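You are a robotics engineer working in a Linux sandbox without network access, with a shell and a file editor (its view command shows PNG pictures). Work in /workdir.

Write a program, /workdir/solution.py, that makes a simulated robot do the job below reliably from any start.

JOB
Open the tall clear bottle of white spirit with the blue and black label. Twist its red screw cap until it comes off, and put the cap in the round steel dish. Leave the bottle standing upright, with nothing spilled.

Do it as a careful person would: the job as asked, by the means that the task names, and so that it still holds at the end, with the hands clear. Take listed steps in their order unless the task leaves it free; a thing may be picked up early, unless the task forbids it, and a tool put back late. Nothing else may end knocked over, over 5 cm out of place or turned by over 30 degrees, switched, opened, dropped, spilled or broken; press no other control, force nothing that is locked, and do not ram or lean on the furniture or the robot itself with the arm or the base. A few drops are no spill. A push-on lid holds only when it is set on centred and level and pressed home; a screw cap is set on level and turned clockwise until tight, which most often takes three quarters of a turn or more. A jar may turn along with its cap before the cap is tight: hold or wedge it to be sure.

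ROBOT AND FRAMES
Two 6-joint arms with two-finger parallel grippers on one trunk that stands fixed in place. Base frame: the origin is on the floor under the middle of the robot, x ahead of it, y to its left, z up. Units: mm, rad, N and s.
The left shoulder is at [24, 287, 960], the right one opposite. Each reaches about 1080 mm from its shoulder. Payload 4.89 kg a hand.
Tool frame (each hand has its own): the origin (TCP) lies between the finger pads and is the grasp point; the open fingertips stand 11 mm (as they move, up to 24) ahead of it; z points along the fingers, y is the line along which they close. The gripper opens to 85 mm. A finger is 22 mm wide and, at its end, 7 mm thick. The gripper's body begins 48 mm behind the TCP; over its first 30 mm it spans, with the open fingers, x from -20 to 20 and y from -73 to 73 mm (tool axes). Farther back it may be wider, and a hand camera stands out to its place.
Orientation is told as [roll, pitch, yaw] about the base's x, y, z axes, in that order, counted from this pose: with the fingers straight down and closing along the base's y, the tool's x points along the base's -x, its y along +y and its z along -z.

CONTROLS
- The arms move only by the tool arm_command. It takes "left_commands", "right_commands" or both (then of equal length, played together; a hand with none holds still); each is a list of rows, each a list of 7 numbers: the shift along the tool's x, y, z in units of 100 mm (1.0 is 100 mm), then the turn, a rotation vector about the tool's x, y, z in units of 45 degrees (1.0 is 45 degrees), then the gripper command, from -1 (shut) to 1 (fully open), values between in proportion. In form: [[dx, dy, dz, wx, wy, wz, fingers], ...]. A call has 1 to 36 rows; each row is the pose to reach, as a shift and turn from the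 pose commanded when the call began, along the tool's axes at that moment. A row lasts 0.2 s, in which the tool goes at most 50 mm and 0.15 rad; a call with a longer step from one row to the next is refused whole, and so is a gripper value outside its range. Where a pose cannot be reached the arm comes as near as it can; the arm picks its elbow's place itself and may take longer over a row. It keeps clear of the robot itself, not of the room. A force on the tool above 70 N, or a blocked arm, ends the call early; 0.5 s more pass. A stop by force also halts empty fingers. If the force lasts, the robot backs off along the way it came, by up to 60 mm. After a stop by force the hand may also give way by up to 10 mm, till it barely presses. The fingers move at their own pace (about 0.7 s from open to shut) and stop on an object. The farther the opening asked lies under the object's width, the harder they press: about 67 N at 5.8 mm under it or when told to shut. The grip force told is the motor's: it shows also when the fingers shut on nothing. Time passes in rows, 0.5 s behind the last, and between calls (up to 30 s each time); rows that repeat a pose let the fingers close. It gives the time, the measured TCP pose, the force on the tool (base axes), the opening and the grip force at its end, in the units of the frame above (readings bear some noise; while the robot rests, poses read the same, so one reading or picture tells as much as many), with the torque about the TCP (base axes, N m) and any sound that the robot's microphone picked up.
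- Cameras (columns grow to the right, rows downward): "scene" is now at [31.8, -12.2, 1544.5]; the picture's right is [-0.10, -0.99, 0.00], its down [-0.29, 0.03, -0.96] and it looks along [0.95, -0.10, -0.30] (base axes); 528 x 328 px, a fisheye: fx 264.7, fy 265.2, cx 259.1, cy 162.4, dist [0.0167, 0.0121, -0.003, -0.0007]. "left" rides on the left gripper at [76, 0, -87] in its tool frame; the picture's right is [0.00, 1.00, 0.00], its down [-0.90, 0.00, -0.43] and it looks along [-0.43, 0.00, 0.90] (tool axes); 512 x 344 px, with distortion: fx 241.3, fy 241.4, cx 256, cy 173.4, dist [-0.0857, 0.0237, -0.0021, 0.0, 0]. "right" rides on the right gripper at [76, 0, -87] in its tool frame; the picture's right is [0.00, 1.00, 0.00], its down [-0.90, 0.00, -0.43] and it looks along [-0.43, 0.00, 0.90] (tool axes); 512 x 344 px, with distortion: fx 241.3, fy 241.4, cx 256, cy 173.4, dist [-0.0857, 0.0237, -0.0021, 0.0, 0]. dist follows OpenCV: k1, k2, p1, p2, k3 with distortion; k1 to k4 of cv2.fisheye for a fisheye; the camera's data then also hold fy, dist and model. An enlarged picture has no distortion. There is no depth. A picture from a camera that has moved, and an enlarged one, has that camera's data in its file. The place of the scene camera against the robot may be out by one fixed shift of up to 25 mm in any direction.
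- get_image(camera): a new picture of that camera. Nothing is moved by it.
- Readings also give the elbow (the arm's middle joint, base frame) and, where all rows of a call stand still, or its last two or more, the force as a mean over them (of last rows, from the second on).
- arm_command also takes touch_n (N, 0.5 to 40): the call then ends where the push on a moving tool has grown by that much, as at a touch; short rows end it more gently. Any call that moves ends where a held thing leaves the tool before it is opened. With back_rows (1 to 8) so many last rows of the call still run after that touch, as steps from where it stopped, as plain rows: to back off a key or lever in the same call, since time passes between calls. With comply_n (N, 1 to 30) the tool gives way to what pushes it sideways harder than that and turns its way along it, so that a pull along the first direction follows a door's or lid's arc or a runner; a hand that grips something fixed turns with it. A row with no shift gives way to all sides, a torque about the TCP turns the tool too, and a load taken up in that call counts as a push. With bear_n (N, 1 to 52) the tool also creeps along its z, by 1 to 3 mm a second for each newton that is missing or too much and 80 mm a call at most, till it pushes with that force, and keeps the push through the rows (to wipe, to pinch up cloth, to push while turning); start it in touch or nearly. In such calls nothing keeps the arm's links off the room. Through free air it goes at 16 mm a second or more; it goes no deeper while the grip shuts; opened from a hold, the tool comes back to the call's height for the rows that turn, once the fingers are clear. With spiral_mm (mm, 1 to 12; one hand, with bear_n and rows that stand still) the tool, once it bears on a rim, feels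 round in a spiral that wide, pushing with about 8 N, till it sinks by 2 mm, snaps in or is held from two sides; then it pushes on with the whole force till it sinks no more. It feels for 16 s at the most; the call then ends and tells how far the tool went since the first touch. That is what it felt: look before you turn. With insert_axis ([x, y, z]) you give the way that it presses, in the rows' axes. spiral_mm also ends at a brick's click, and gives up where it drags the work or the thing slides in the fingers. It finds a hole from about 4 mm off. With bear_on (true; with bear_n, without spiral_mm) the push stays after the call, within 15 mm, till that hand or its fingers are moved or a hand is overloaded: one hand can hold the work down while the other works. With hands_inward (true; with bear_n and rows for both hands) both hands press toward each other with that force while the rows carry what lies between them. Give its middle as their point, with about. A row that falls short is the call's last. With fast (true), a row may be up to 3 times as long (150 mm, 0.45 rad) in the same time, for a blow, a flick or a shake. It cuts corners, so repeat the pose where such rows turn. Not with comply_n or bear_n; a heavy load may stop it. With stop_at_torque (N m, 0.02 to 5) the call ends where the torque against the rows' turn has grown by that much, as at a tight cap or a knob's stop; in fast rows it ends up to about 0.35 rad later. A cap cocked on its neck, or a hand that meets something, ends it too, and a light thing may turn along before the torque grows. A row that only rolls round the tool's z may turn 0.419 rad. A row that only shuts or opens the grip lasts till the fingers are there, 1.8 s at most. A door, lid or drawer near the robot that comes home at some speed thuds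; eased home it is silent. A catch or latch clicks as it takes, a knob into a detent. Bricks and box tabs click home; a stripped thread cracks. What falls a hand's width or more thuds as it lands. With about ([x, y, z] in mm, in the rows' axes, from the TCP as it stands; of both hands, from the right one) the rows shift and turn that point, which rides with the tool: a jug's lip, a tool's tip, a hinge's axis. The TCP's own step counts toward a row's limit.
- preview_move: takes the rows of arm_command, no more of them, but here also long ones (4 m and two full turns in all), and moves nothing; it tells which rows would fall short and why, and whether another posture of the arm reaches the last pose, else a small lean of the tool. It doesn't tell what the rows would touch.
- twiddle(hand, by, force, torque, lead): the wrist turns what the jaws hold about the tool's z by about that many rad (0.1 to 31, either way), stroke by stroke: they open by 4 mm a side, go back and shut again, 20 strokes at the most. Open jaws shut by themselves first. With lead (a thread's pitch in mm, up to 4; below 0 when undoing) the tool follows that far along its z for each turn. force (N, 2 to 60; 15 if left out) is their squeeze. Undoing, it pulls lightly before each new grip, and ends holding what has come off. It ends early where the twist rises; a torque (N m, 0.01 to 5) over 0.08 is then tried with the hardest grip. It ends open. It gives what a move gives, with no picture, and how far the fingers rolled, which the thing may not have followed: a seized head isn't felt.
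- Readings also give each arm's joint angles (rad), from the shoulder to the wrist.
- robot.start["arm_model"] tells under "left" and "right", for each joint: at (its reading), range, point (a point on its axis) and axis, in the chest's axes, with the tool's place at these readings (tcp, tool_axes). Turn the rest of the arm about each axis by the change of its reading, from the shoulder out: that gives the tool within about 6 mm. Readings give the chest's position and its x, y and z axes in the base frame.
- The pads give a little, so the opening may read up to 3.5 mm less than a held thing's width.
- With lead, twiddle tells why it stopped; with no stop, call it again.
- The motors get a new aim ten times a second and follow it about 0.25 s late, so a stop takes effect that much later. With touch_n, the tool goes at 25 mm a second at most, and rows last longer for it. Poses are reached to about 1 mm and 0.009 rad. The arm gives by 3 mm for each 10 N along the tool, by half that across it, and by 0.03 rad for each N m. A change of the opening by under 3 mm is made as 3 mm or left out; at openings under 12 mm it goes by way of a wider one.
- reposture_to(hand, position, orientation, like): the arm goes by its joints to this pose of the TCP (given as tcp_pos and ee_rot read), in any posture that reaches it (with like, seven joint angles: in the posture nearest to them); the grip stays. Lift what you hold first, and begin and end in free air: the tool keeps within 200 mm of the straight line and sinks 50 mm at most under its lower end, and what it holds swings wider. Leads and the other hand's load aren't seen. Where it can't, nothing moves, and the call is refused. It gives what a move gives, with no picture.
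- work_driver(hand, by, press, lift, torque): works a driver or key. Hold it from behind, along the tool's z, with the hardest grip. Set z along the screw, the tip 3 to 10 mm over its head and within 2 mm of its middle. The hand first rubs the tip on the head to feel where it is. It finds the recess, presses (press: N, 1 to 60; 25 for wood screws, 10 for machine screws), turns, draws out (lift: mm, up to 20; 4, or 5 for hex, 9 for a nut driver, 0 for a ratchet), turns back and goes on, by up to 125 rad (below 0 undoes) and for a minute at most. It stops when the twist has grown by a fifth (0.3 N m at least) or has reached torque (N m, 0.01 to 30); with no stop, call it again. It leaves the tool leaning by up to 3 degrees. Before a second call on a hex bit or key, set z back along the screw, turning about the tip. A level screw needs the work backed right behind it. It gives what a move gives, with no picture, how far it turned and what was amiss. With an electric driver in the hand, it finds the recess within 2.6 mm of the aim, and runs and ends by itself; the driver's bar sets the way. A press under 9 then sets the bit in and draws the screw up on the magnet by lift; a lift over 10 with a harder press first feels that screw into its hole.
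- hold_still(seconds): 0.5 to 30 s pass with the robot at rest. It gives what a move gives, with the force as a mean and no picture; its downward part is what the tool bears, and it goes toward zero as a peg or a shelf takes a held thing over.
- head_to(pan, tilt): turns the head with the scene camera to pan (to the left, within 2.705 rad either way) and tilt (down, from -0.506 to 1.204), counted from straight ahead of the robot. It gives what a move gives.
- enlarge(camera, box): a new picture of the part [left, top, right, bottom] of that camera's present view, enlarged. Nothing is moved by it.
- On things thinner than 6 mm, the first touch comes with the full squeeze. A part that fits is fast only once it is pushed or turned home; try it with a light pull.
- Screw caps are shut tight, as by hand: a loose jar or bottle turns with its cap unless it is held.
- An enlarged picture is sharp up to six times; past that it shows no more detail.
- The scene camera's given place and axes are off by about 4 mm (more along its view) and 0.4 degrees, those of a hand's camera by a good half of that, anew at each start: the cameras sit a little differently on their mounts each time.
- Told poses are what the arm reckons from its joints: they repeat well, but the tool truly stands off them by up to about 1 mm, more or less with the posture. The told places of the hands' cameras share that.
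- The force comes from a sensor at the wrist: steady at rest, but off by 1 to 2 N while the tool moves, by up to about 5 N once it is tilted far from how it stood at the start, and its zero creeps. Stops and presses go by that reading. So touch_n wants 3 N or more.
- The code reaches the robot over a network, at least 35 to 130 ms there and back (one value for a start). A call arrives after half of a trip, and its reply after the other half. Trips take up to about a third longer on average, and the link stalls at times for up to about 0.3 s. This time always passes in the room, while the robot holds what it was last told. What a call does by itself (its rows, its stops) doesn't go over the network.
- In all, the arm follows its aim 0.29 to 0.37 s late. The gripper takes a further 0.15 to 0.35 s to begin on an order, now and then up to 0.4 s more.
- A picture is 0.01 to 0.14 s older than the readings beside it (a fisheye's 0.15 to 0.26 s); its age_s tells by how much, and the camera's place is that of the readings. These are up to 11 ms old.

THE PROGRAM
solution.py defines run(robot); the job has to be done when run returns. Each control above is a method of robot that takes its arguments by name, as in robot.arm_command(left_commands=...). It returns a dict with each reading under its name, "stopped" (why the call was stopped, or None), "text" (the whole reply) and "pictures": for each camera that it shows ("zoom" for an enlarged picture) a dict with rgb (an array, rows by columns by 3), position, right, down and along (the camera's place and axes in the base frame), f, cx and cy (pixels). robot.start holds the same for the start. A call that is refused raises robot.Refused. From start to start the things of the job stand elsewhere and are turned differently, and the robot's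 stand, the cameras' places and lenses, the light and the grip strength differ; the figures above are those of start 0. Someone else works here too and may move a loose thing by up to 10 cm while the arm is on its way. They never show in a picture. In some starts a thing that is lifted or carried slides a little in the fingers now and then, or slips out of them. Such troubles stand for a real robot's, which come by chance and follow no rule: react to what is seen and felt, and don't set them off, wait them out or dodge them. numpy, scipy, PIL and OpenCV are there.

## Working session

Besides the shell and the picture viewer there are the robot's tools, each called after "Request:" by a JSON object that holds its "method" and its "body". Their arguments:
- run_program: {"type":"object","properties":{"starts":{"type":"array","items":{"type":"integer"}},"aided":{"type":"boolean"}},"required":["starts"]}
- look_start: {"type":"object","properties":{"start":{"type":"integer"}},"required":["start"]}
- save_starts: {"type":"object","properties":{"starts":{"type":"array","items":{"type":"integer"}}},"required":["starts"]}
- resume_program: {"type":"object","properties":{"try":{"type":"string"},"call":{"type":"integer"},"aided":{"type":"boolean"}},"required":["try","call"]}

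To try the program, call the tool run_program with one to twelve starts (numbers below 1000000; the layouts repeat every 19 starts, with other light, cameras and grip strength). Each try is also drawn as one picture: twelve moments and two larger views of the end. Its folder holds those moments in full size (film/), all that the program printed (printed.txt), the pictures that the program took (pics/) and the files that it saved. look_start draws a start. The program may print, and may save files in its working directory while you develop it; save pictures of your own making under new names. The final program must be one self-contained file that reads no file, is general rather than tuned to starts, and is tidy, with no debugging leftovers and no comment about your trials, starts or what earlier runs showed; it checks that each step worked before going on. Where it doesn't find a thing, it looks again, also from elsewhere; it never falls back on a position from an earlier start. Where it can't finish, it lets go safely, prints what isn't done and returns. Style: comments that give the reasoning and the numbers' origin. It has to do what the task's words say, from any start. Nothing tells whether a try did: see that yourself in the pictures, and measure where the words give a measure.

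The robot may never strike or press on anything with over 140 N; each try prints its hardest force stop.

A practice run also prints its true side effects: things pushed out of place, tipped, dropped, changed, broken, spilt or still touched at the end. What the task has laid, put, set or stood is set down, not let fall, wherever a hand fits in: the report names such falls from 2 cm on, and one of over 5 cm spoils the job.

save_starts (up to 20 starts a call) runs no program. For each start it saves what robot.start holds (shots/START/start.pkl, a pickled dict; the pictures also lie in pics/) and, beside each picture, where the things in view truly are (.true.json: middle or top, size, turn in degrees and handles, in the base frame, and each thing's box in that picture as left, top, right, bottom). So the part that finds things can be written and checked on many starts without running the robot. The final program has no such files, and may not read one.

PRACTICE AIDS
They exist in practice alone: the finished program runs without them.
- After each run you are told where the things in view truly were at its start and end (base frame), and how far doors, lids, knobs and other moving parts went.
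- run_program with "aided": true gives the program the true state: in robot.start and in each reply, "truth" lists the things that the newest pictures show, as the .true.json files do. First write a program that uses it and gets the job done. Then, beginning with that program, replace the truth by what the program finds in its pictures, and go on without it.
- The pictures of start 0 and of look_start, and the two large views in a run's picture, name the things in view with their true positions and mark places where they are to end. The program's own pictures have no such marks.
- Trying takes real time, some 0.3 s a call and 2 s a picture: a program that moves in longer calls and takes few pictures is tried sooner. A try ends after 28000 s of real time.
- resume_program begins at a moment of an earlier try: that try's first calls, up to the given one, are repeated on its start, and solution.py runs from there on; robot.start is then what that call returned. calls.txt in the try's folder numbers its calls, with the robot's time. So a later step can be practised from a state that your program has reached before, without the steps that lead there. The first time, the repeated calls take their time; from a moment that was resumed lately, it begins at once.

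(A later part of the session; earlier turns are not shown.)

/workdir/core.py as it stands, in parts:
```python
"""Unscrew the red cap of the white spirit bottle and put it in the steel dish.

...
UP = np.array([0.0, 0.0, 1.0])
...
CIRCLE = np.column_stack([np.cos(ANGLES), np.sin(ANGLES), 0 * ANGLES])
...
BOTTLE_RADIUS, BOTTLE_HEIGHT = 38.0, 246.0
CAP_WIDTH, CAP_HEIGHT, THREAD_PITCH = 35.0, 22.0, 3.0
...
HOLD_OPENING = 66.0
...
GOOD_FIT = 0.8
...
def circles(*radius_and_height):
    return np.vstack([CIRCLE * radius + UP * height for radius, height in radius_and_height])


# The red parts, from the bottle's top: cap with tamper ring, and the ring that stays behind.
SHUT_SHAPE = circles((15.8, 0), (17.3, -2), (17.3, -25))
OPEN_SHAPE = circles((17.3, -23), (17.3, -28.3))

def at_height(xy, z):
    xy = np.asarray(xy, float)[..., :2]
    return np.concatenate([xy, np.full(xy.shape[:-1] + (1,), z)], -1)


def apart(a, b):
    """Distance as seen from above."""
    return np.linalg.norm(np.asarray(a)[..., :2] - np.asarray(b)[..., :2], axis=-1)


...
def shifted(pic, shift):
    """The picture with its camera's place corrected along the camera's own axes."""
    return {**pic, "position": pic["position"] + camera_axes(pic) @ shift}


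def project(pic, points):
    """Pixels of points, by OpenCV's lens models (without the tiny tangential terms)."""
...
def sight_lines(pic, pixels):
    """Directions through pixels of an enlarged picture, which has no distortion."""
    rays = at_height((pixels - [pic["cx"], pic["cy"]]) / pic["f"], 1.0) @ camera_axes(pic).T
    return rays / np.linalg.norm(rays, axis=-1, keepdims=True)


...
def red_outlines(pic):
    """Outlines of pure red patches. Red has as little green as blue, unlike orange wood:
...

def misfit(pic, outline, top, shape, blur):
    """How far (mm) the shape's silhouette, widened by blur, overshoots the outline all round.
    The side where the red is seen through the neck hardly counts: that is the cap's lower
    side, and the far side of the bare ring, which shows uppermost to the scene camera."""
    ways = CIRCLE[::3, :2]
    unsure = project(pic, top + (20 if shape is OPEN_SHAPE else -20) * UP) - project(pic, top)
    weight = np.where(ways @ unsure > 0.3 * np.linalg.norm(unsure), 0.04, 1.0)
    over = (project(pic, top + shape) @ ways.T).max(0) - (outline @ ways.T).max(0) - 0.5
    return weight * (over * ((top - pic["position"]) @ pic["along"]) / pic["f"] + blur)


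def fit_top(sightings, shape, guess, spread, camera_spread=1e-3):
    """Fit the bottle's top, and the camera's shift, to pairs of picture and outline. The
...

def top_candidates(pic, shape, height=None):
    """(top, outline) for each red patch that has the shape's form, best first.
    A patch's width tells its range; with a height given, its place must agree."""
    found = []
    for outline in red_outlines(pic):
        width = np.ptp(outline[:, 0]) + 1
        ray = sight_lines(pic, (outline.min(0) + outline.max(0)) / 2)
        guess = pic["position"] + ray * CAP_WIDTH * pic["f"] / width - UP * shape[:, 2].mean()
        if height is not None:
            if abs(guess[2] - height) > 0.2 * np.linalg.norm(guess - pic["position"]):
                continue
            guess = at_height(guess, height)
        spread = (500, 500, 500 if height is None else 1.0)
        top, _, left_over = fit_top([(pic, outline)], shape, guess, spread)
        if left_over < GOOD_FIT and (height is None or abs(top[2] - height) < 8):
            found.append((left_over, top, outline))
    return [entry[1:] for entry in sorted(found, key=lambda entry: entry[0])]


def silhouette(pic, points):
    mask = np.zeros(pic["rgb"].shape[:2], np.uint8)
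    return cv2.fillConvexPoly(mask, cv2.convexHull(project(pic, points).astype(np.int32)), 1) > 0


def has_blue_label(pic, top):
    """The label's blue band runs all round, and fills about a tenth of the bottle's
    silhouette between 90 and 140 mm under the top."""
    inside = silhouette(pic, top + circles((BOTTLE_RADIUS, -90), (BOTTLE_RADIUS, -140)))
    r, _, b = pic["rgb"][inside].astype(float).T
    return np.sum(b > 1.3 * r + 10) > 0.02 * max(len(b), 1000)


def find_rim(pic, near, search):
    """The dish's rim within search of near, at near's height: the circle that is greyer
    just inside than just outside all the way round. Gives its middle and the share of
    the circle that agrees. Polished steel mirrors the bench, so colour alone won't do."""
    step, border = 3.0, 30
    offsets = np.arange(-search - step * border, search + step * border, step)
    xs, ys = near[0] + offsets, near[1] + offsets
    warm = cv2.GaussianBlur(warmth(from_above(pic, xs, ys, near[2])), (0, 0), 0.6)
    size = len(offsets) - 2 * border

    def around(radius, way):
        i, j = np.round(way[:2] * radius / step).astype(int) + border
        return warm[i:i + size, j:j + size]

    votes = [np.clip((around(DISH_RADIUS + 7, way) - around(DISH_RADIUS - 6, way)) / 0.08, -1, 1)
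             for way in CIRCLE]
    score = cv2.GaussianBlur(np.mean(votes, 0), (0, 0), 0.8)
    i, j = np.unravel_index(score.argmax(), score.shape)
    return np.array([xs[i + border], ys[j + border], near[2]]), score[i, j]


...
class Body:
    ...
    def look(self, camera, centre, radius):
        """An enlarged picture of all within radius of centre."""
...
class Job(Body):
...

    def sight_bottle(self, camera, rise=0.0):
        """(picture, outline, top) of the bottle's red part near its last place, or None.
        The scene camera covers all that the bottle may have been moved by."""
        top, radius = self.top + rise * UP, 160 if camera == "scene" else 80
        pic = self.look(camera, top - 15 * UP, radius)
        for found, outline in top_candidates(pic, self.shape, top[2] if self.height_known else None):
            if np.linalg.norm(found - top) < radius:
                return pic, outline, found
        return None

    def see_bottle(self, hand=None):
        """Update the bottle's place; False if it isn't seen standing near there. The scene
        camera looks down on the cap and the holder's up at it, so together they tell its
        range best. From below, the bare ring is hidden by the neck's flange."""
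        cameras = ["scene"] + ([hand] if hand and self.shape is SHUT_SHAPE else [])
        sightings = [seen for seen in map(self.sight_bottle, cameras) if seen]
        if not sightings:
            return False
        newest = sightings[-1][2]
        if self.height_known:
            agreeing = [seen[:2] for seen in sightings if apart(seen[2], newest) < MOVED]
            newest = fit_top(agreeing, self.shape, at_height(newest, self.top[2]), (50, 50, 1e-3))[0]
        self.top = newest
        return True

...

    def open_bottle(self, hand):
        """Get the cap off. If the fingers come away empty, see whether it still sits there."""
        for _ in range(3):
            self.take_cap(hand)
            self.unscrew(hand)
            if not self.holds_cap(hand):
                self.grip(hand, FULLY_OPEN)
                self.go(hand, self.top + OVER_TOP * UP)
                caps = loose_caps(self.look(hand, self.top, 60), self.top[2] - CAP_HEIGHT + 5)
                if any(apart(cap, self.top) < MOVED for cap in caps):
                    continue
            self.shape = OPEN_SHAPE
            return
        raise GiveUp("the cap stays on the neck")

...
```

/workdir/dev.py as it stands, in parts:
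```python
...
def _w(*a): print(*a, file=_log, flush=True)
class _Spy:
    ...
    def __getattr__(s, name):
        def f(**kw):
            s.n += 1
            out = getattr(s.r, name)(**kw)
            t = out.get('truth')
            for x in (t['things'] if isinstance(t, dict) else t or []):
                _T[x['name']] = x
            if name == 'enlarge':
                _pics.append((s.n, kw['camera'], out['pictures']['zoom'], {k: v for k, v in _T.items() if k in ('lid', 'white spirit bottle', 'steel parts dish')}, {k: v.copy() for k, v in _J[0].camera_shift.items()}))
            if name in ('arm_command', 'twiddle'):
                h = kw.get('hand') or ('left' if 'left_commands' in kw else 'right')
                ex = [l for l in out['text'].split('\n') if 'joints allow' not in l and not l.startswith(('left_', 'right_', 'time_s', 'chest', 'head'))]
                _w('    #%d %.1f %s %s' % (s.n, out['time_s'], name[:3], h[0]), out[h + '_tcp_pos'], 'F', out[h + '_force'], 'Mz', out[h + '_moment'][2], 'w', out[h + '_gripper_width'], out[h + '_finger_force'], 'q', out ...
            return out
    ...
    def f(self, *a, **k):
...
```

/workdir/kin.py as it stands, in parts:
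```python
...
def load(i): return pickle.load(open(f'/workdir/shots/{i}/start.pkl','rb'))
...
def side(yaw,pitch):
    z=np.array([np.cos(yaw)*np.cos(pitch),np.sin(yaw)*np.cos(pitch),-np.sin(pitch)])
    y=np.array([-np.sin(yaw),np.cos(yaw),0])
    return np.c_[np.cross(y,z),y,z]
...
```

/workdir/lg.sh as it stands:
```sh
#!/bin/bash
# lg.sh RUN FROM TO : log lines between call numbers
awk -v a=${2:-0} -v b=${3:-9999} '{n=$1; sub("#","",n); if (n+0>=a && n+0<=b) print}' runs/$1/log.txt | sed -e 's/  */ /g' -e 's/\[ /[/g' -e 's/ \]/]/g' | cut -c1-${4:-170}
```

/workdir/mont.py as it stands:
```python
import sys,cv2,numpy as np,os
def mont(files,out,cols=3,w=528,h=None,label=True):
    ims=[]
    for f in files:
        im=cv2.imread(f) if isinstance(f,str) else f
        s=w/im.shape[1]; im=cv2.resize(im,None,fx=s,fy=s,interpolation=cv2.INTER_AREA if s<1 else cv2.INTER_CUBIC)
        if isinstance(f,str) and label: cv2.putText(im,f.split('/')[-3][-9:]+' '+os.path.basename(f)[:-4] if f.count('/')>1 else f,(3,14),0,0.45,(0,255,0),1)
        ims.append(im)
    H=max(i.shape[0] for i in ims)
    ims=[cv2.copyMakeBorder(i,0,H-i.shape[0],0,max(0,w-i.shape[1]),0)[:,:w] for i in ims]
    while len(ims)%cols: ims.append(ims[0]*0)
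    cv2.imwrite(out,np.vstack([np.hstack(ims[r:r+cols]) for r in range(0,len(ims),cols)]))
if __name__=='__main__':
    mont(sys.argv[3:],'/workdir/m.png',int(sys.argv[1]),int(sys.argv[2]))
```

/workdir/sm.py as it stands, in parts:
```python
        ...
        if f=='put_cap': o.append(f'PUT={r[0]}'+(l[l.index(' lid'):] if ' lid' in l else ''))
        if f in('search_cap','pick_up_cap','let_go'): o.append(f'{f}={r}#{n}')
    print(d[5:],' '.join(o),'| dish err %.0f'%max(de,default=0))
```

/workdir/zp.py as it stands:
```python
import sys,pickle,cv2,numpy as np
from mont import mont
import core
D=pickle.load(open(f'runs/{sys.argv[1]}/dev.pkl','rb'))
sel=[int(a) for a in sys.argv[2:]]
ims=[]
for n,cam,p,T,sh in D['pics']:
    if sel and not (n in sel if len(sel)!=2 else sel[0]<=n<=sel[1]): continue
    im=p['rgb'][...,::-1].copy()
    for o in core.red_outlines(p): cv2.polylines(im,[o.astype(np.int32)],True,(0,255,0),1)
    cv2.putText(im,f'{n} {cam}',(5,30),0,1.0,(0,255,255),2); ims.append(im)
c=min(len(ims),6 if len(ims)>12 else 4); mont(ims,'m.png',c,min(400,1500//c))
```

```bash
cd /workdir && ./lg.sh 014_start15 62 100 140 | grep -v -E "see_dish|plan|work_spot|leans.*False|refind|release_b" | head -42; grep -h see_dish runs/014_start{8,11}/log.txt | sed -e 's/  */ /g' | awk -F'err' '{split($2,a,/[][ ]+/); if (a[2]^2+a[3]^2>100) print}' | cut -c1-120
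```

```text
 #62 62.2 arm l [968.7, -128.8, 945.7] F [-0.1, -0.7, -6.5] Mz 0.13 w 68.8 30.1 q 0.525 -0.051 
 #65 65.7 arm l [937.7, -179.2, 945.5] F [-0.5, -0.9, -6.8] Mz 0.19 w 68.8 30.2 q 0.515 -0.058 
 #68 69.1 arm l [908.7, -228.7, 945.2] F [-0.1, -0.5, -6.6] Mz 0.13 w 68.8 30.6 q 0.456 -0.056 
#69 leans_in_hand() -> True top [910.2 -229.8 1046.3] err [-0.8 2.2 -11.7] tilt 1 yaw -111.0
 #70 71.7 arm l [908.4, -228.4, 933.9] F [-0.9, -0.3, -3.4] Mz 0.17 w 68.8 31.1 q 0.459 -0.056 ["stopped in row 8 (left hand): TOUCH now lie
 #71 73.0 arm l [908.2, -228.3, 933.8] F [-0.9, -1.0, -1.7] Mz 0.23 w 68.8 31.5 q 0.461 -0.056 ["stopped in row 3 (left hand): TOUCH now lie
 #72 75.2 arm l [908.2, -228.3, 933.8] F [-0.6, -1.1, 0.1] Mz 0.23 w 85.1 0.2 q 0.459 -0.056 
 #73 77.6 arm l [797.4, -143.6, 975.7] F [-0.5, -1.1, -0.1] Mz 0.22 w 85.1 0.0 q 1.29 -0.066 
#75 see_bottle(left) -> True top [909.2 -229.6 1046.3] err [-0.8 1.4 0.3] tilt 0 yaw -111.0
#75 carry_bottle(left,[860. -260. 1046.3]) -> None top [909.2 -229.6 1046.3] err [-0.8 1.4 0.3] tilt 0 yaw -111.0
#77 see_bottle() -> True top [838.7 -109.7 1046.3] err [-71.3 121.3 0.3] tilt 0 yaw -111.0
 #78 79.4 arm l [781.1, -131.4, 982.3] F [-0.5, -1.0, 0.1] Mz 0.21 w 85.1 0.1 q 1.372 -0.068 
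#80 see_bottle(left) -> True top [837.2 -109.7 1046.3] err [-72.8 121.3 0.3] tilt 0 yaw -111.0
#80 take_bottle(left) -> False top [837.2 -109.7 1046.3] err [-72.8 121.3 0.3] tilt 0 yaw -111.0
#82 see_bottle() -> True top [838.1 -109.7 1046.3] err [-71.9 121.3 0.3] tilt 0 yaw -111.0
 #83 82.1 arm l [705.0, -18.3, 973.3] F [0.0, -1.4, 0.0] Mz 0.21 w 85.1 0.0 q 1.824 -0.086 
#85 see_bottle(left) -> True top [838.3 -109.6 1046.3] err [-71.7 121.4 0.3] tilt 0 yaw -111.0
 #86 83.6 arm l [741.8, -43.8, 973.8] F [-0.3, -0.7, 0.2] Mz 0.16 w 85.1 0.0 q 1.676 -0.082 
#88 see_bottle(left) -> True top [837.7 -110.1 1046.3] err [-72.3 120.9 0.3] tilt 0 yaw -111.0
 #89 85.0 arm l [777.9, -69.5, 972.8] F [-0.6, -1.0, 0.0] Mz 0.2 w 85.1 0.0 q 1.52 -0.068 
#91 see_bottle(left) -> True top [837.7 -110. 1046.3] err [-72.3 121. 0.3] tilt 0 yaw -111.0
 #92 88.2 arm l [807.9, -88.8, 943.9] F [-0.7, -0.8, 0.5] Mz 0.21 w 85.1 0.1 q 1.384 -0.065 
#93 see_bottle(None) -> True top [837.3 -109.7 1046.3] err [-72.7 121.3 0.3] tilt 0 yaw -111.0
 #94 90.8 arm l [835.5, -108.5, 933.0] F [-0.6, -1.0, 0.0] Mz 0.22 w 85.1 0.0 q 1.243 -0.066 
#95 see_bottle(None) -> True top [838. -109.5 1046.3] err [-72. 121.5 0.3] tilt 0 yaw -111.0
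 #96 92.9 arm l [835.5, -108.4, 933.1] F [-0.7, -0.8, 0.1] Mz 0.19 w 66.4 0.0 q 1.243 -0.066 
 #97 94.9 arm l [835.5, -108.4, 933.1] F [-1.1, -1.0, 0.2] Mz 0.24 w 85.1 0.1 q 1.243 -0.066 
 #98 97.4 arm l [705.4, -19.6, 980.1] F [-0.3, -2.0, 0.3] Mz 0.29 w 85.1 0.1 q 1.82 -0.086 
#100 see_bottle(left) -> True top [838.3 -109.6 1046.3] err [-71.7 121.4 0.3] tilt 0 yaw -111.0
#100 take_bottle(left) -> False top [838.3 -109.6 1046.3] err [-71.7 121.4 0.3] tilt 0 yaw -111.0
#12 see_dish(scene,[ 889.6 -409. 850.7]) -> True score 0.92 rim [ 891.6 -407. 850.7] err [ 7.6 -21. ]
#26 see_dish(scene) -> True score 0.92 rim [ 875.6 -393. 842.1] err [-8.4 -7. ]
#33 see_dish(scene) -> True score 0.92 rim [ 874.6 -394. 842.1] err [-9.4 -8. ]
#55 see_dish(scene) -> True score 0.92 rim [ 875.6 -393. 842.1] err [-8.4 -7. ]
#58 see_dish(scene) -> True score 0.92 rim [ 874.6 -394. 842.1] err [-9.4 -8. ]
#69 see_dish(scene) -> True score 0.92 rim [ 875.6 -393. 842.1] err [-8.4 -7. ]
#98 see_dish(scene) -> False score 0.36 rim [ 875.6 -393. 842.1] err [-8.4 -7. ]
#119 see_dish(scene) -> True score 0.87 rim [ 875.6 -393. 842.1] err [-8.4 -7. ]
#132 see_dish(scene) -> True score 0.87 rim [ 875.6 -393. 842.1] err [-8.4 -7. ]
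#12 see_dish(scene,[ 832.5 -268. 849.4]) -> True score 0.80 rim [ 834.5 -269. 849.4] err [21.5 1. ]
```

```bash
cd /workdir && python3 zp.py 014_start15 69 74 77 82; python3 - <<'EOF'
import pickle,numpy as np
from core import *
np.set_printoptions(precision=1,suppress=True,linewidth=220)
D=pickle.load(open('/workdir/runs/014_start15/dev.pkl','rb'))
for n,cam,p,T,sh in D['pics']:
    if n in(69,74,77):
        p=shifted(p,sh[cam]); h=1058 if n==69 else 1046.3
        for t,o in top_candidates(p,SHUT_SHAPE,h): print(n,t,np.ptp(o,axis=0),fit_top([(p,o)],SHUT_SHAPE,t,(500,500,1))[2],has_blue_label(p,t))
EOF
```

```text
69 [ 817.4 -107.4 1058. ] [37.  7.] 0.6821037292147712 True
74 [ 838.3 -109.8 1046.3] [38.  7.] 0.7951351522751453 False
77 [ 838.8 -109.7 1046.3] [37.  7.] 0.7587224148309448 False
77 [1183.4 -341.3 1046.3] [20.  7.] 0.7850873280206956 False
```

View /workdir/m.png

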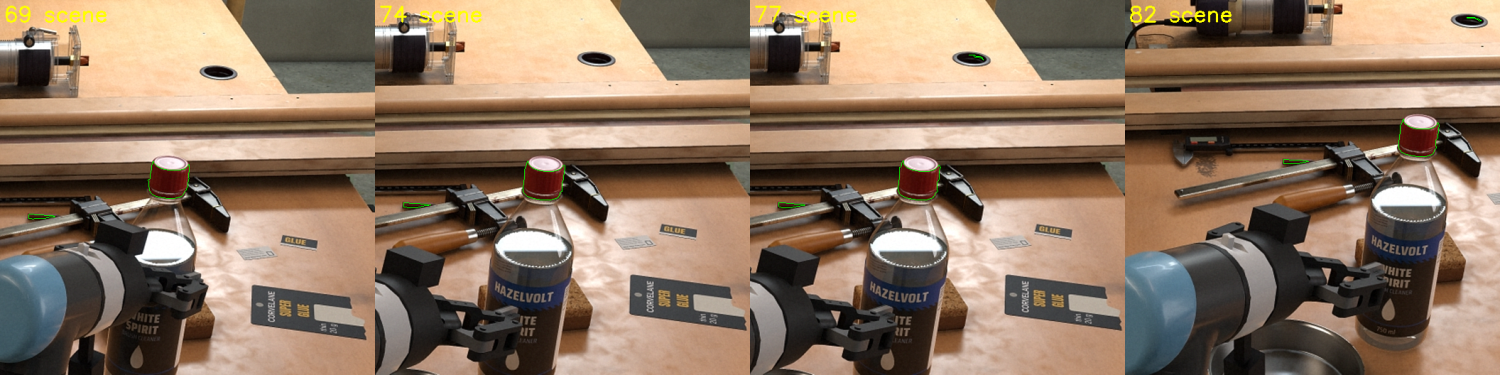

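```bash
cd /workdir && python3 - <<'EOF'
s=open('core.py').read()
def rep(a,b):
    global s
    assert s.count(a)==1,(s.count(a),a)
    s=s.replace(a,b)
def between(a,b,new):
    global s
    i=s.index(a); j=s.index(b,i) if b else len(s); s=s[:i]+new+s[j:]
rep("(17.3, -2), (17.3, -25))","(17.3, -2), (17.3, -27.5))")
rep("circles((17.3, -23), (17.3, -28.3))","circles((17.3, -23), (17.3, -27.5))")
between("def misfit(","    over = (project",'''def misfit(pic, outline, top, shape, blur):
    """How far (mm) the shape's silhouette, widened by blur, overshoots the outline all round.
    One side hardly counts. Seen from well above, that is the upper one: a glint may
    whiten the cap's face, and the neck hides the ring's far side. Else it is the lower
    one, which is seen through the neck's flange."""
    ways, sight = CIRCLE[::3, :2], top - pic["position"]
    from_high = sight[2] < -0.35 * np.linalg.norm(sight)
    unsure = project(pic, top + (20 if from_high else -20) * UP) - project(pic, top)
    weight = np.where(ways @ unsure > 0.3 * np.linalg.norm(unsure), 0.04, 1.0)
''')
rep('''((top - pic["position"]) @ pic["along"]) / pic["f"] + blur)''','''(sight @ pic["along"]) / pic["f"] + blur)''')
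between("def top_candidates(","def silhouette(",'''def hull_area(pixels):
    return cv2.contourArea(cv2.convexHull(pixels.astype(np.float32)))


def top_candidates(pic, shape, height=None):
    """(top, outline) for each red patch that has the shape's form and fills a fair part of
    it. A patch's width tells its range; with a height given, its place must agree."""
    found = []
    for outline in red_outlines(pic):
        width = np.ptp(outline[:, 0]) + 1
        ray = sight_lines(pic, (outline.min(0) + outline.max(0)) / 2)
        guess = pic["position"] + ray * CAP_WIDTH * pic["f"] / width - UP * shape[:, 2].mean()
        if height is not None:
            if abs(guess[2] - height) > 0.2 * np.linalg.norm(guess - pic["position"]):
                continue
            guess = at_height(guess, height)
        spread = (500, 500, 500 if height is None else 1.0)
        top, _, left_over = fit_top([(pic, outline)], shape, guess, spread)
        fill = hull_area(outline) / hull_area(project(pic, top + shape))
        if left_over < GOOD_FIT and fill > 0.4 and (height is None or abs(top[2] - height) < 8):
            found.append((top, outline))
    return found


''')
between("def has_blue_label(","def find_rim(",'''def has_blue_label(pic, top):
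    """The label's blue band runs all round, and fills about a tenth of the bottle's
    silhouette between 90 and 140 mm under the top. The robot's blue is greener."""
    inside = silhouette(pic, top + circles((BOTTLE_RADIUS, -90), (BOTTLE_RADIUS, -140)))
    r, g, b = pic["rgb"][inside].astype(float).T
    return np.sum((b > 1.3 * r + 10) & (b - g > g - r)) > 0.02 * max(len(b), 1000)


''')
between("    def sight_bottle(","    def see_bottle(",'''    def sight_bottle(self, camera, rise=0.0):
        """(picture, outline, top) of the bottle's red part nearest to its last place, or None.
        The scene camera covers all that the bottle may have been moved by; there, a red
        thing far from that place also has to show the label."""
        top, radius = self.top + rise * UP, 160 if camera == "scene" else 80
        pic = self.look(camera, top - 15 * UP, radius)
        candidates = top_candidates(pic, self.shape, top[2] if self.height_known else None)
        for found, outline in sorted(candidates, key=lambda c: np.linalg.norm(c[0] - top)):
            off = np.linalg.norm(found - top)
            if off < 40 or (off < radius and (camera != "scene" or has_blue_label(pic, found))):
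                return pic, outline, found
        return None

''')
open('core.py','w').write(s)
EOF
cat > t11.py <<'EOF'
import pickle,glob,sys,numpy as np,core
from core import *
from multiprocessing import Pool
np.set_printoptions(precision=1,suppress=True,linewidth=220)
def one(f):
    D=pickle.load(open(f,'rb')); L=open(f.replace('dev.pkl','log.txt')).read().split('\n')
    op=[int(l.split()[0][1:]) for l in L if 'open_bottle' in l and l[0]=='#']; op=op[0] if op else 1e9
    out=[]; shift=None
    for n,cam,p,T,sh in D['pics']:
        b=T.get('white spirit bottle')
        if b is None or cam!='scene' or n<13 or b['tilt']>0: continue
        top=np.array(b['centre'])+[0,0,125.]; c=project(p,top-15*UP)
        if not (np.abs(c-[p['rgb'].shape[1]/2,p['rgb'].shape[0]/2])<60).all() or p['f']<1300: continue
        shape=SHUT_SHAPE if n<op else OPEN_SHAPE
        if shift is None:
            c=min(top_candidates(p,shape),key=lambda c:apart(c[0],top)); shift=fit_top([(p,c[1])],shape,top,1e-3,10.)[1]
        p=shifted(p,shift); C=top_candidates(p,shape,top[2]); good=[c for c in C if apart(c[0],top)<20]
        for t,o in C:
            out.append((f[5:-8],n,n<op,apart(t,top)<20,*(t-top)[:2],fit_top([(p,o)],shape,t,(500,500,1))[2],hull_area(o)/hull_area(project(p,t+shape)),has_blue_label(p,t)))
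        if not good: out.append((f[5:-8],n,n<op,None))
    return out
R=sum(Pool(8).map(one,sorted(glob.glob(f'runs/{sys.argv[1]}_*/dev.pkl'))),[])
print('missed',[r[:3] for r in R if r[3] is None]); print('false',[r for r in R if r[3] is not None and not r[3]])
for shut in (True,False):
    A=np.array([r[4:] for r in R if r[2]==shut and r[3]],float); print(shut,len(A),'x',np.percentile(A[:,0],[0,5,50,95,100]),'y',np.percentile(A[:,1],[0,5,50,95,100]),'fit',np.percentile(A[:,2]*10,[50,95,100]),'fill',np.percentile(A[:,3]*100,[0,5,50,100]),'label',A[:,4].mean())
print([(r[0],r[1],round(r[4]),round(r[5]),round(r[6],2)) for r in R if r[3] and np.hypot(r[4],r[5])>5])
EOF
time python3 t11.py '01[234]'
```

```text
missed [('012_start2', 94, True), ('012_start2', 124, True)]
false [('012_start2', 94, True, np.False_, np.float64(82.98845660350048), np.float64(-4.518029606086586), np.float64(0.36328070336547863), 0.9433060359547943, np.False_), ('013_start15', 123, False, np.False_, np.float64(-211.3231535644744), np.float64(-36.21672208170651), np.float64(0.6510004259119027), 0.5275310395212481, np.False_), ('013_start15', 125, False, np.False_, np.float64(-172.50074678461408), np.float64(-22.329452497533197), np.float64(0.559445001689953), 0.49932456054662666, np.False_), ('013_start15', 127, False, np.False_, np.float64(-129.96320562778783), np.float64(-8.875073698081792), np.float64(0.49368818157789324), 0.4120207417193477, np.False_), ('013_start15', 131, False, np.False_, np.float64(-209.47457344825386), np.float64(-36.41833327078206), np.float64(0.6798949200658916), 0.4747489054722872, np.False_), ('013_start15', 134, False, np.False_, np.float64(-212.0602820729206), np.float64(-37.492806436793785), np.float64(0.717201673130873), 0.4710978211540696, np.False_), ('013_start15',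 136, False, np.False_, np.float64(-171.80658424079945), np.float64(-24.903771639317753), np.float64(0.6459668530925968), 0.4475650358902562, np.False_), ('013_start15', 142, False, np.False_, np.float64(-207.50277885129822), np.float64(-38.425339478494834), np.float64(0.6477543792847913), 0.44796893767785906, np.False_), ('013_start15', 147, False, np.False_, np.float64(-173.01440090420977), np.float64(-24.74538578855757), np.float64(0.6283415249943312), 0.43056630213469926, np.False_), ('013_start15', 158, False, np.False_, np.float64(-172.25081445633214), np.float64(-25.62406987163901), np.float64(0.6316197002984077), 0.4308035840094488, np.False_), ('013_start15', 163, False, np.False_, np.float64(-181.21777171413396), np.float64(-41.392184662906544), np.float64(0.5446925200551977), 0.40127819758274197, np.False_), ('013_start15', 168, False, np.False_, np.float64(-170.96986521889937), np.float64(-25.18274502718488), np.float64(0.6307596522460873), 0.4224045859992623, np.False_)]
True 308 x [-2.7 -1.6 -0.   1.1  1.6] y [-4.3 -2.9 -0.2  0.6  1.3] fit [1.4 2.6 6.7] fill [ 82.4  93.6  99.5 105.4] label 0.724025974025974
False 108 x [-3.7 -1.5  1.   2.4  2.6] y [-2.9 -1.   0.1  0.7  0.9] fit [1.5 2.7 3.1] fill [48.6 51.8 56.7 74.4] label 0.8518518518518519
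[]
real	0m15.423s
user	0m25.781s
sys	0m2.220s
```

```bash
cd /workdir && python3 - <<'EOF'
s=open('core.py').read()
s=s.replace("and fill > 0.4 and","and 0.4 < fill < 1.3 and")
open('core.py','w').write(s)
d=open('dev.py').read()
d=d.replace("""                _T[x['name']] = x
""","""                o = _T.get(x['name'])
                if o and x['name'] != 'lid' and np.linalg.norm(np.subtract(o['centre'], x['centre'])) > 20 and min(_J[0].opening.values()) != HOLD_OPENING and HOLD_OPENING not in _J[0].opening.values():
                    _w('#%d JUMP(%s) -> %s' % (s.n, x['name'], str(np.subtract(x['centre'], o['centre'])).replace(' ', '_')))
                _T[x['name']] = x
""")
open('dev.py','w').write(d)
m=open('sm.py').read().replace("'let_go')","'let_go','JUMP')").replace("f'{f}={r}#{n}'","f'{f}{a[:9] if f==\"JUMP\" else \"\"}={r}#{n}'")
open('sm.py','w').write(m)
EOF
cat core.py dev.py > solution.py
```

```text
(no output)
```

Request:
{"method": "run_program", "body": {"starts": [15,33,35,37,47,100,101,102,103,104], "aided": true}}

```text
start 15: the program ran to its end; ended at 198 s after 160 calls; force stops 0; side effects: none; picture: runs/015_start15/film.png
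truly, at the start (base frame, mm): white spirit bottle middle [1013.0, -83.0, 921.0], turned -101.0 degrees; steel parts dish middle [804.0, -108.0, 821.0], turned 170.0 degrees
truly, at the end (base frame, mm): white spirit bottle middle [1013.0, -82.0, 921.0], turned -107.0 degrees; steel parts dish middle [804.0, -108.0, 821.0], turned 170.0 degrees
truly, parts that move: spare bar clamp pad slides from -3 (shut) to 28 (open) mm: 0 at the start, 0 to 0 on the way, 0 at the end; spare bar clamp jaw slides from 30 (shut) to 325 (open) mm: 60 at the start, 60 to 60 on the way, 60 at the end; spare bar clamp clutch lever turns from 0 (shut) to 14 (open) degrees: -0 at the start, -0 to -0 on the way, -0 at the end; spare bar clamp screw handle turns from -432 (shut) to 4032 (open) degrees: 0 at the start, 0 to 0 on the way, 0 at the end; bar clamp screw handle turns from -432 (shut) to 4032 (open) degrees: 0 at the start, 0 to 0 on the way, 0 at the end; bar clamp clutch lever turns from 0 (shut) to 14 (open) degrees: -0 at the start, -0 to -0 on the way, -0 at the end; bar clamp jaw slides from 30 (shut) to 325 (open) mm: 122.5 at the start, 122.5 to 122.5 on the way, 122.5 at the end; caliper slider slides from 0 (shut) to 150 (open) mm: 0 at the start, 0 to 0 on the way, 0 at the end
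Done: the cap is in the dish, and the open bottle stands in its place.

start 33: the program ran to its end; ended at 153 s after 128 calls; force stops 0; side effects: none; picture: runs/015_start33/film.png
truly, at the start (base frame, mm): white spirit bottle middle [801.0, 149.0, 921.0], turned -33.0 degrees; steel parts dish middle [854.0, -325.0, 821.0], turned -123.0 degrees; lid middle [801.0, 149.0, 1035.0], turned -33.0 degrees
truly, at the end (base frame, mm): white spirit bottle middle [800.0, 149.0, 921.0], turned -35.0 degrees; steel parts dish middle [854.0, -325.0, 821.0], turned -123.0 degrees
truly, parts that move: spare bar clamp pad slides from -3 (shut) to 28 (open) mm: 0 at the start, 0 to 0 on the way, 0 at the end; spare bar clamp screw handle turns from -432 (shut) to 4032 (open) degrees: 0 at the start, 0 to 0 on the way, 0 at the end; spare bar clamp clutch lever turns from 0 (shut) to 14 (open) degrees: -0 at the start, -0 to -0 on the way, -0 at the end; spare bar clamp jaw slides from 30 (shut) to 325 (open) mm: 60 at the start, 60 to 60 on the way, 60 at the end; bar clamp screw handle turns from -432 (shut) to 4032 (open) degrees: 0 at the start, 0 to 0 on the way, 0 at the end; bar clamp jaw slides from 30 (shut) to 325 (open) mm: 122.5 at the start, 122.5 to 122.5 on the way, 122.5 at the end
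Done: the cap is in the dish, and the open bottle stands in its place.

start 35: the program ran to its end; ended at 130 s after 114 calls; force stops 0; side effects: none; picture: runs/015_start35/film.png
truly, at the start (base frame, mm): white spirit bottle middle [813.0, -68.0, 921.0], turned -164.0 degrees; steel parts dish middle [831.0, -328.0, 821.0], turned -118.0 degrees; lid middle [813.0, -68.0, 1035.0], turned -164.0 degrees
truly, at the end (base frame, mm): white spirit bottle middle [813.0, -70.0, 921.0], turned -168.0 degrees; steel parts dish middle [831.0, -328.0, 821.0], turned -118.0 degrees
truly, parts that move: spare bar clamp pad slides from -3 (shut) to 28 (open) mm: 0 at the start, 0 to 0 on the way, 0 at the end; spare bar clamp screw handle turns from -432 (shut) to 4032 (open) degrees: 0 at the start, 0 to 0 on the way, 0 at the end; spare bar clamp clutch lever turns from 0 (shut) to 14 (open) degrees: -0 at the start, -0 to -0 on the way, -0 at the end; spare bar clamp jaw slides from 30 (shut) to 325 (open) mm: 60 at the start, 60 to 60 on the way, 60 at the end; bar clamp screw handle turns from -432 (shut) to 4032 (open) degrees: 0 at the start, 0 to 0 on the way, 0 at the end; bar clamp pad slides from -3 (shut) to 28 (open) mm: 0 at the start, 0 to 0 on the way, 0 at the end
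Done: the cap is in the dish, and the open bottle stands in its place.

start 37: the program ran to its end; ended at 173 s after 145 calls; force stops 0; side effects: none; picture: runs/015_start37/film.png
truly, at the start (base frame, mm): white spirit bottle middle [914.0, -47.0, 921.0], turned 75.0 degrees; steel parts dish middle [868.0, -375.0, 821.0], turned 166.0 degrees
truly, at the end (base frame, mm): white spirit bottle middle [916.0, -47.0, 921.0], turned 77.0 degrees; steel parts dish middle [868.0, -375.0, 821.0], turned 166.0 degrees
truly, parts that move: spare bar clamp pad slides from -3 (shut) to 28 (open) mm: 0 at the start, 0 to 0 on the way, 0 at the end; spare bar clamp clutch lever turns from 0 (shut) to 14 (open) degrees: -0 at the start, -0 to -0 on the way, -0 at the end; spare bar clamp jaw slides from 30 (shut) to 325 (open) mm: 60 at the start, 60 to 60 on the way, 60 at the end; spare bar clamp screw handle turns from -432 (shut) to 4032 (open) degrees: 0 at the start, 0 to 0 on the way, 0 at the end; bar clamp screw handle turns from -432 (shut) to 4032 (open) degrees: 0 at the start, 0 to 0 on the way, 0 at the end; bar clamp clutch lever turns from 0 (shut) to 14 (open) degrees: -0 at the start, -0 to -0 on the way, -0 at the end; bar clamp pad slides from -3 (shut) to 28 (open) mm: 0 at the start, 0 to 0 on the way, 0 at the end; bar clamp jaw slides from 30 (shut) to 325 (open) mm: 122.5 at the start, 122.5 to 122.5 on the way, 122.5 at the end
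Done: the cap is in the dish, and the open bottle stands in its place.

start 47: the program ran to its end; ended at 143 s after 129 calls; force stops 0; side effects: none; picture: runs/015_start47/film.png
truly, at the start (base frame, mm): white spirit bottle middle [831.0, 148.0, 921.0], turned -3.0 degrees; steel parts dish middle [848.0, -228.0, 821.0], turned -148.0 degrees
truly, at the end (base frame, mm): white spirit bottle middle [833.0, 148.0, 921.0], turned -4.0 degrees; steel parts dish middle [848.0, -228.0, 821.0], turned -148.0 degrees
truly, parts that move: spare bar clamp screw handle turns from -432 (shut) to 4032 (open) degrees: 0 at the start, 0 to 0 on the way, 0 at the end; spare bar clamp pad slides from -3 (shut) to 28 (open) mm: 0 at the start, 0 to 0 on the way, 0 at the end; spare bar clamp clutch lever turns from 0 (shut) to 14 (open) degrees: -0 at the start, -0 to -0 on the way, -0 at the end; spare bar clamp jaw slides from 30 (shut) to 325 (open) mm: 60 at the start, 60 to 60 on the way, 60 at the end; bar clamp screw handle turns from -432 (shut) to 4032 (open) degrees: 0 at the start, 0 to 0 on the way, 0 at the end; bar clamp pad slides from -3 (shut) to 28 (open) mm: 0 at the start, 0 to 0 on the way, 0 at the end; bar clamp clutch lever turns from 0 (shut) to 14 (open) degrees: -0 at the start, -0 to -0 on the way, -0 at the end; bar clamp jaw slides from 30 (shut) to 325 (open) mm: 122.5 at the start, 122.5 to 122.5 on the way, 122.5 at the end
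Done: the cap is in the dish, and the open bottle stands in its place.

start 100: the program ran to its end; ended at 241 s after 193 calls; force stops 0; side effects: none; picture: runs/015_start100/film.png
truly, at the start (base frame, mm): white spirit bottle middle [998.0, -101.0, 921.0], turned -91.0 degrees; steel parts dish middle [810.0, -184.0, 821.0], turned 117.0 degrees
truly, at the end (base frame, mm): white spirit bottle middle [1002.0, -105.0, 921.0], turned -102.0 degrees; steel parts dish middle [810.0, -184.0, 821.0], turned 117.0 degrees
truly, parts that move: spare bar clamp pad slides from -3 (shut) to 28 (open) mm: 0 at the start, 0 to 0 on the way, 0 at the end; spare bar clamp jaw slides from 30 (shut) to 325 (open) mm: 60 at the start, 60 to 60 on the way, 60 at the end; bar clamp screw handle turns from -432 (shut) to 4032 (open) degrees: 0 at the start, 0 to 0 on the way, 0 at the end; bar clamp clutch lever turns from 0 (shut) to 14 (open) degrees: -0 at the start, -0 to -0 on the way, -0 at the end; spare bar clamp clutch lever turns from 0 (shut) to 14 (open) degrees: -0 at the start, -0 to -0 on the way, -0 at the end; bar clamp jaw slides from 30 (shut) to 325 (open) mm: 122.5 at the start, 122.5 to 122.5 on the way, 122.5 at the end; spare bar clamp screw handle turns from -432 (shut) to 4032 (open) degrees: 0 at the start, 0 to 0 on the way, 0 at the end; bar clamp pad slides from -3 (shut) to 28 (open) mm: 0 at the start, 0 to 0 on the way, 0 at the end
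Done: the cap is in the dish, and the open bottle stands in its place.

start 101: the program ran to its end; ended at 151 s after 128 calls; force stops 0; side effects: none; picture: runs/015_start101/film.png
truly, at the start (base frame, mm): white spirit bottle middle [961.0, 75.0, 921.0], turned -5.0 degrees; steel parts dish middle [815.0, -131.0, 821.0], turned -139.0 degrees
truly, at the end (base frame, mm): white spirit bottle middle [961.0, 74.0, 921.0], turned -6.0 degrees; steel parts dish middle [815.0, -131.0, 821.0], turned -139.0 degrees
truly, parts that move: spare bar clamp pad slides from -3 (shut) to 28 (open) mm: 0 at the start, 0 to 0 on the way, 0 at the end; spare bar clamp screw handle turns from -432 (shut) to 4032 (open) degrees: 0 at the start, 0 to 0 on the way, 0 at the end; spare bar clamp clutch lever turns from 0 (shut) to 14 (open) degrees: -0 at the start, -0 to -0 on the way, -0 at the end; spare bar clamp jaw slides from 30 (shut) to 325 (open) mm: 60 at the start, 60 to 60 on the way, 60 at the end; bar clamp screw handle turns from -432 (shut) to 4032 (open) degrees: 0 at the start, 0 to 0 on the way, 0 at the end; caliper power button slides from 0 (shut) to 1 (open) mm: -0 at the start, -0 to -0 on the way, -0 at the end; caliper zero button slides from 0 (shut) to 1 (open) mm: -0 at the start, -0 to -0 on the way, -0 at the end; caliper slider slides from 0 (shut) to 150 (open) mm: 0 at the start, 0 to 0 on the way, 0 at the end
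Done: the cap is in the dish, and the open bottle stands in its place.

start 102: the program ran to its end; ended at 136 s after 116 calls; force stops 0; side effects: none; picture: runs/015_start102/film.png
truly, at the start (base frame, mm): white spirit bottle middle [808.0, 15.0, 921.0], turned 3.0 degrees; steel parts dish middle [826.0, -364.0, 821.0], turned 98.0 degrees; lid middle [808.0, 15.0, 1035.0], turned 3.0 degrees
truly, at the end (base frame, mm): white spirit bottle middle [810.0, 14.0, 921.0], turned 3.0 degrees; steel parts dish middle [826.0, -364.0, 821.0], turned 98.0 degrees
truly, parts that move: spare bar clamp pad slides from -3 (shut) to 28 (open) mm: 0 at the start, 0 to 0 on the way, 0 at the end; spare bar clamp screw handle turns from -432 (shut) to 4032 (open) degrees: 0 at the start, 0 to 0 on the way, 0 at the end; spare bar clamp clutch lever turns from 0 (shut) to 14 (open) degrees: -0 at the start, -0 to -0 on the way, -0 at the end; spare bar clamp jaw slides from 30 (shut) to 325 (open) mm: 60 at the start, 60 to 60 on the way, 60 at the end; bar clamp screw handle turns from -432 (shut) to 4032 (open) degrees: 0 at the start, 0 to 0 on the way, 0 at the end
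Done: the cap is in the dish, and the open bottle stands in its place.

start 103: the program ran to its end; ended at 153 s after 131 calls; force stops 0; side effects: none; picture: runs/015_start103/film.png
truly, at the start (base frame, mm): white spirit bottle middle [885.0, 79.0, 921.0], turned 33.0 degrees; steel parts dish middle [884.0, -386.0, 821.0], turned 53.0 degrees
truly, at the end (base frame, mm): white spirit bottle middle [887.0, 77.0, 921.0], turned 32.0 degrees; steel parts dish middle [884.0, -386.0, 821.0], turned 53.0 degrees
truly, parts that move: spare bar clamp screw handle turns from -432 (shut) to 4032 (open) degrees: 0 at the start, 0 to 0 on the way, 0 at the end; spare bar clamp pad slides from -3 (shut) to 28 (open) mm: 0 at the start, 0 to 0 on the way, 0 at the end; spare bar clamp clutch lever turns from 0 (shut) to 14 (open) degrees: -0 at the start, -0 to -0 on the way, -0 at the end; spare bar clamp jaw slides from 30 (shut) to 325 (open) mm: 60 at the start, 60 to 60 on the way, 60 at the end; bar clamp screw handle turns from -432 (shut) to 4032 (open) degrees: 0 at the start, 0 to 0 on the way, 0 at the end; bar clamp jaw slides from 30 (shut) to 325 (open) mm: 122.5 at the start, 122.5 to 122.5 on the way, 122.5 at the end
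Done: the cap is in the dish, and the open bottle stands in its place.

start 104: the program ran to its end; ended at 172 s after 154 calls; force stops 0; side effects: none; picture: runs/015_start104/film.png
truly, at the start (base frame, mm): white spirit bottle middle [831.0, 148.0, 921.0], turned -3.0 degrees; steel parts dish middle [848.0, -228.0, 821.0], turned -148.0 degrees
truly, at the end (base frame, mm): white spirit bottle middle [833.0, 148.0, 921.0], turned -4.0 degrees; steel parts dish middle [848.0, -228.0, 821.0], turned -148.0 degrees
truly, parts that move: spare bar clamp screw handle turns from -432 (shut) to 4032 (open) degrees: 0 at the start, 0 to 0 on the way, 0 at the end; spare bar clamp clutch lever turns from 0 (shut) to 14 (open) degrees: -0 at the start, -0 to -0 on the way, -0 at the end; spare bar clamp jaw slides from 30 (shut) to 325 (open) mm: 60 at the start, 60 to 60 on the way, 60 at the end; bar clamp screw handle turns from -432 (shut) to 4032 (open) degrees: 0 at the start, 0 to 0 on the way, 0 at the end; spare bar clamp pad slides from -3 (shut) to 28 (open) mm: 0 at the start, 0 to 0 on the way, 0 at the end; bar clamp pad slides from -3 (shut) to 28 (open) mm: 0 at the start, 0 to 0 on the way, 0 at the end; bar clamp jaw slides from 30 (shut) to 325 (open) mm: 122.5 at the start, 122.5 to 122.5 on the way, 122.5 at the end
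Done: the cap is in the dish, and the open bottle stands in its place.
```

```bash
cd /workdir && python3 sm.py 015
```

```text
015_start15 calr[-0.6 0.9 1.] call[1.6 0.2 1.] takel(-3) JUMPcard shim=[-25.__60.___0.]#74 JUMPcard shim=[_25._-60.___0.]#74 carry JUMPcard shim=[-25.__60.___0.]#89 JUMPcard shim=[_25._-60.___0.]#91 JUMPcard shim=[-25.__60.___0.]#92 JUMPcard shim=[_25._-60.___0.]#92 takel(-3) calr[-0.7 0.2 1.] OPEN JUMPcard shim=[-25.__60.___0.]#109 JUMPcard shim=[_25._-60.___0.]#109 PUT=T lid [806.0, -106.0, 825.0] 0 JUMPcard shim=[-25.__60.___0.]#136 JUMPcard shim=[_25._-60.___0.]#138 JUMPcard shim=[-25.__60.___0.]#139 JUMPcard shim=[_25._-60.___0.]#139 taker(-5) carry | dish err 22
015_start33 call[0.2 -0.9 0.4] takel(-2) carry takel(-1) calr[0.1 0.6 -0.6] OPEN PUT=T lid [854.0, -326.0, 825.0] 0 carry | dish err 17
015_start35 calr[0.6 -0.1 0.9] call[0.9 0. 0.9] takel(-2) carry takel(-2) calr[-0.3 -0.1 -0.1] OPEN PUT=T lid [832.0, -334.0, 825.0] 0 | dish err 15
015_start37 calr[0. 0.3 0.7] calr[0.5 0.6 0.7] call[-0.1 0. 0.7] takel(-1) carry takel(-3) calr[0.6 0.3 -0.3] OPEN PUT=T lid [868.0, -377.0, 825.0] 0 carry | dish err 13
015_start47 call[-0.7 0. 1.4] takel(-3) carry takel(-4) calr[0.2 -1.5 0.4] OPEN PUT=T lid [849.0, -228.0, 825.0] 0 carry | dish err 9
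015_start100 calr[0.4 -0.1 1.1] calr[0.3 -0.1 1.1] calr[-0.2 0.1 1.9] call[0.7 1. 1.9] takel(-4) carry takel(-5) carry takel(-7) calr[0.1 -1. 0.9] OPEN PUT=T lid [812.0, -185.0, 825.0] 0 carry | dish err 15
015_start101 call[-0.2 0.1 0.7] takel(-2) carry takel(-3) calr[0.2 -0.1 -0.3] OPEN PUT=T lid [816.0, -132.0, 825.0] 0 carry | dish err 15
015_start102 call[-0. -0.1 0.5] takel(-4) carry takel(-4) calr[0.7 0.1 -0.5] OPEN PUT=T lid [827.0, -363.0, 825.0] 0 carry | dish err 13
015_start103 call[0.1 -0.9 1.6] takel(-2) carry takel(-3) calr[-0.8 -0.6 0.6] OPEN PUT=T lid [885.0, -388.0, 825.0] 0 carry | dish err 10
015_start104 call[0.1 0.2 0.7] takel(-2) carry takel(-1) carry takel(-3) calr[-1.2 -0.9 -0.3] OPEN PUT=T lid [849.0, -231.0, 825.0] 0 carry | dish err 8
```

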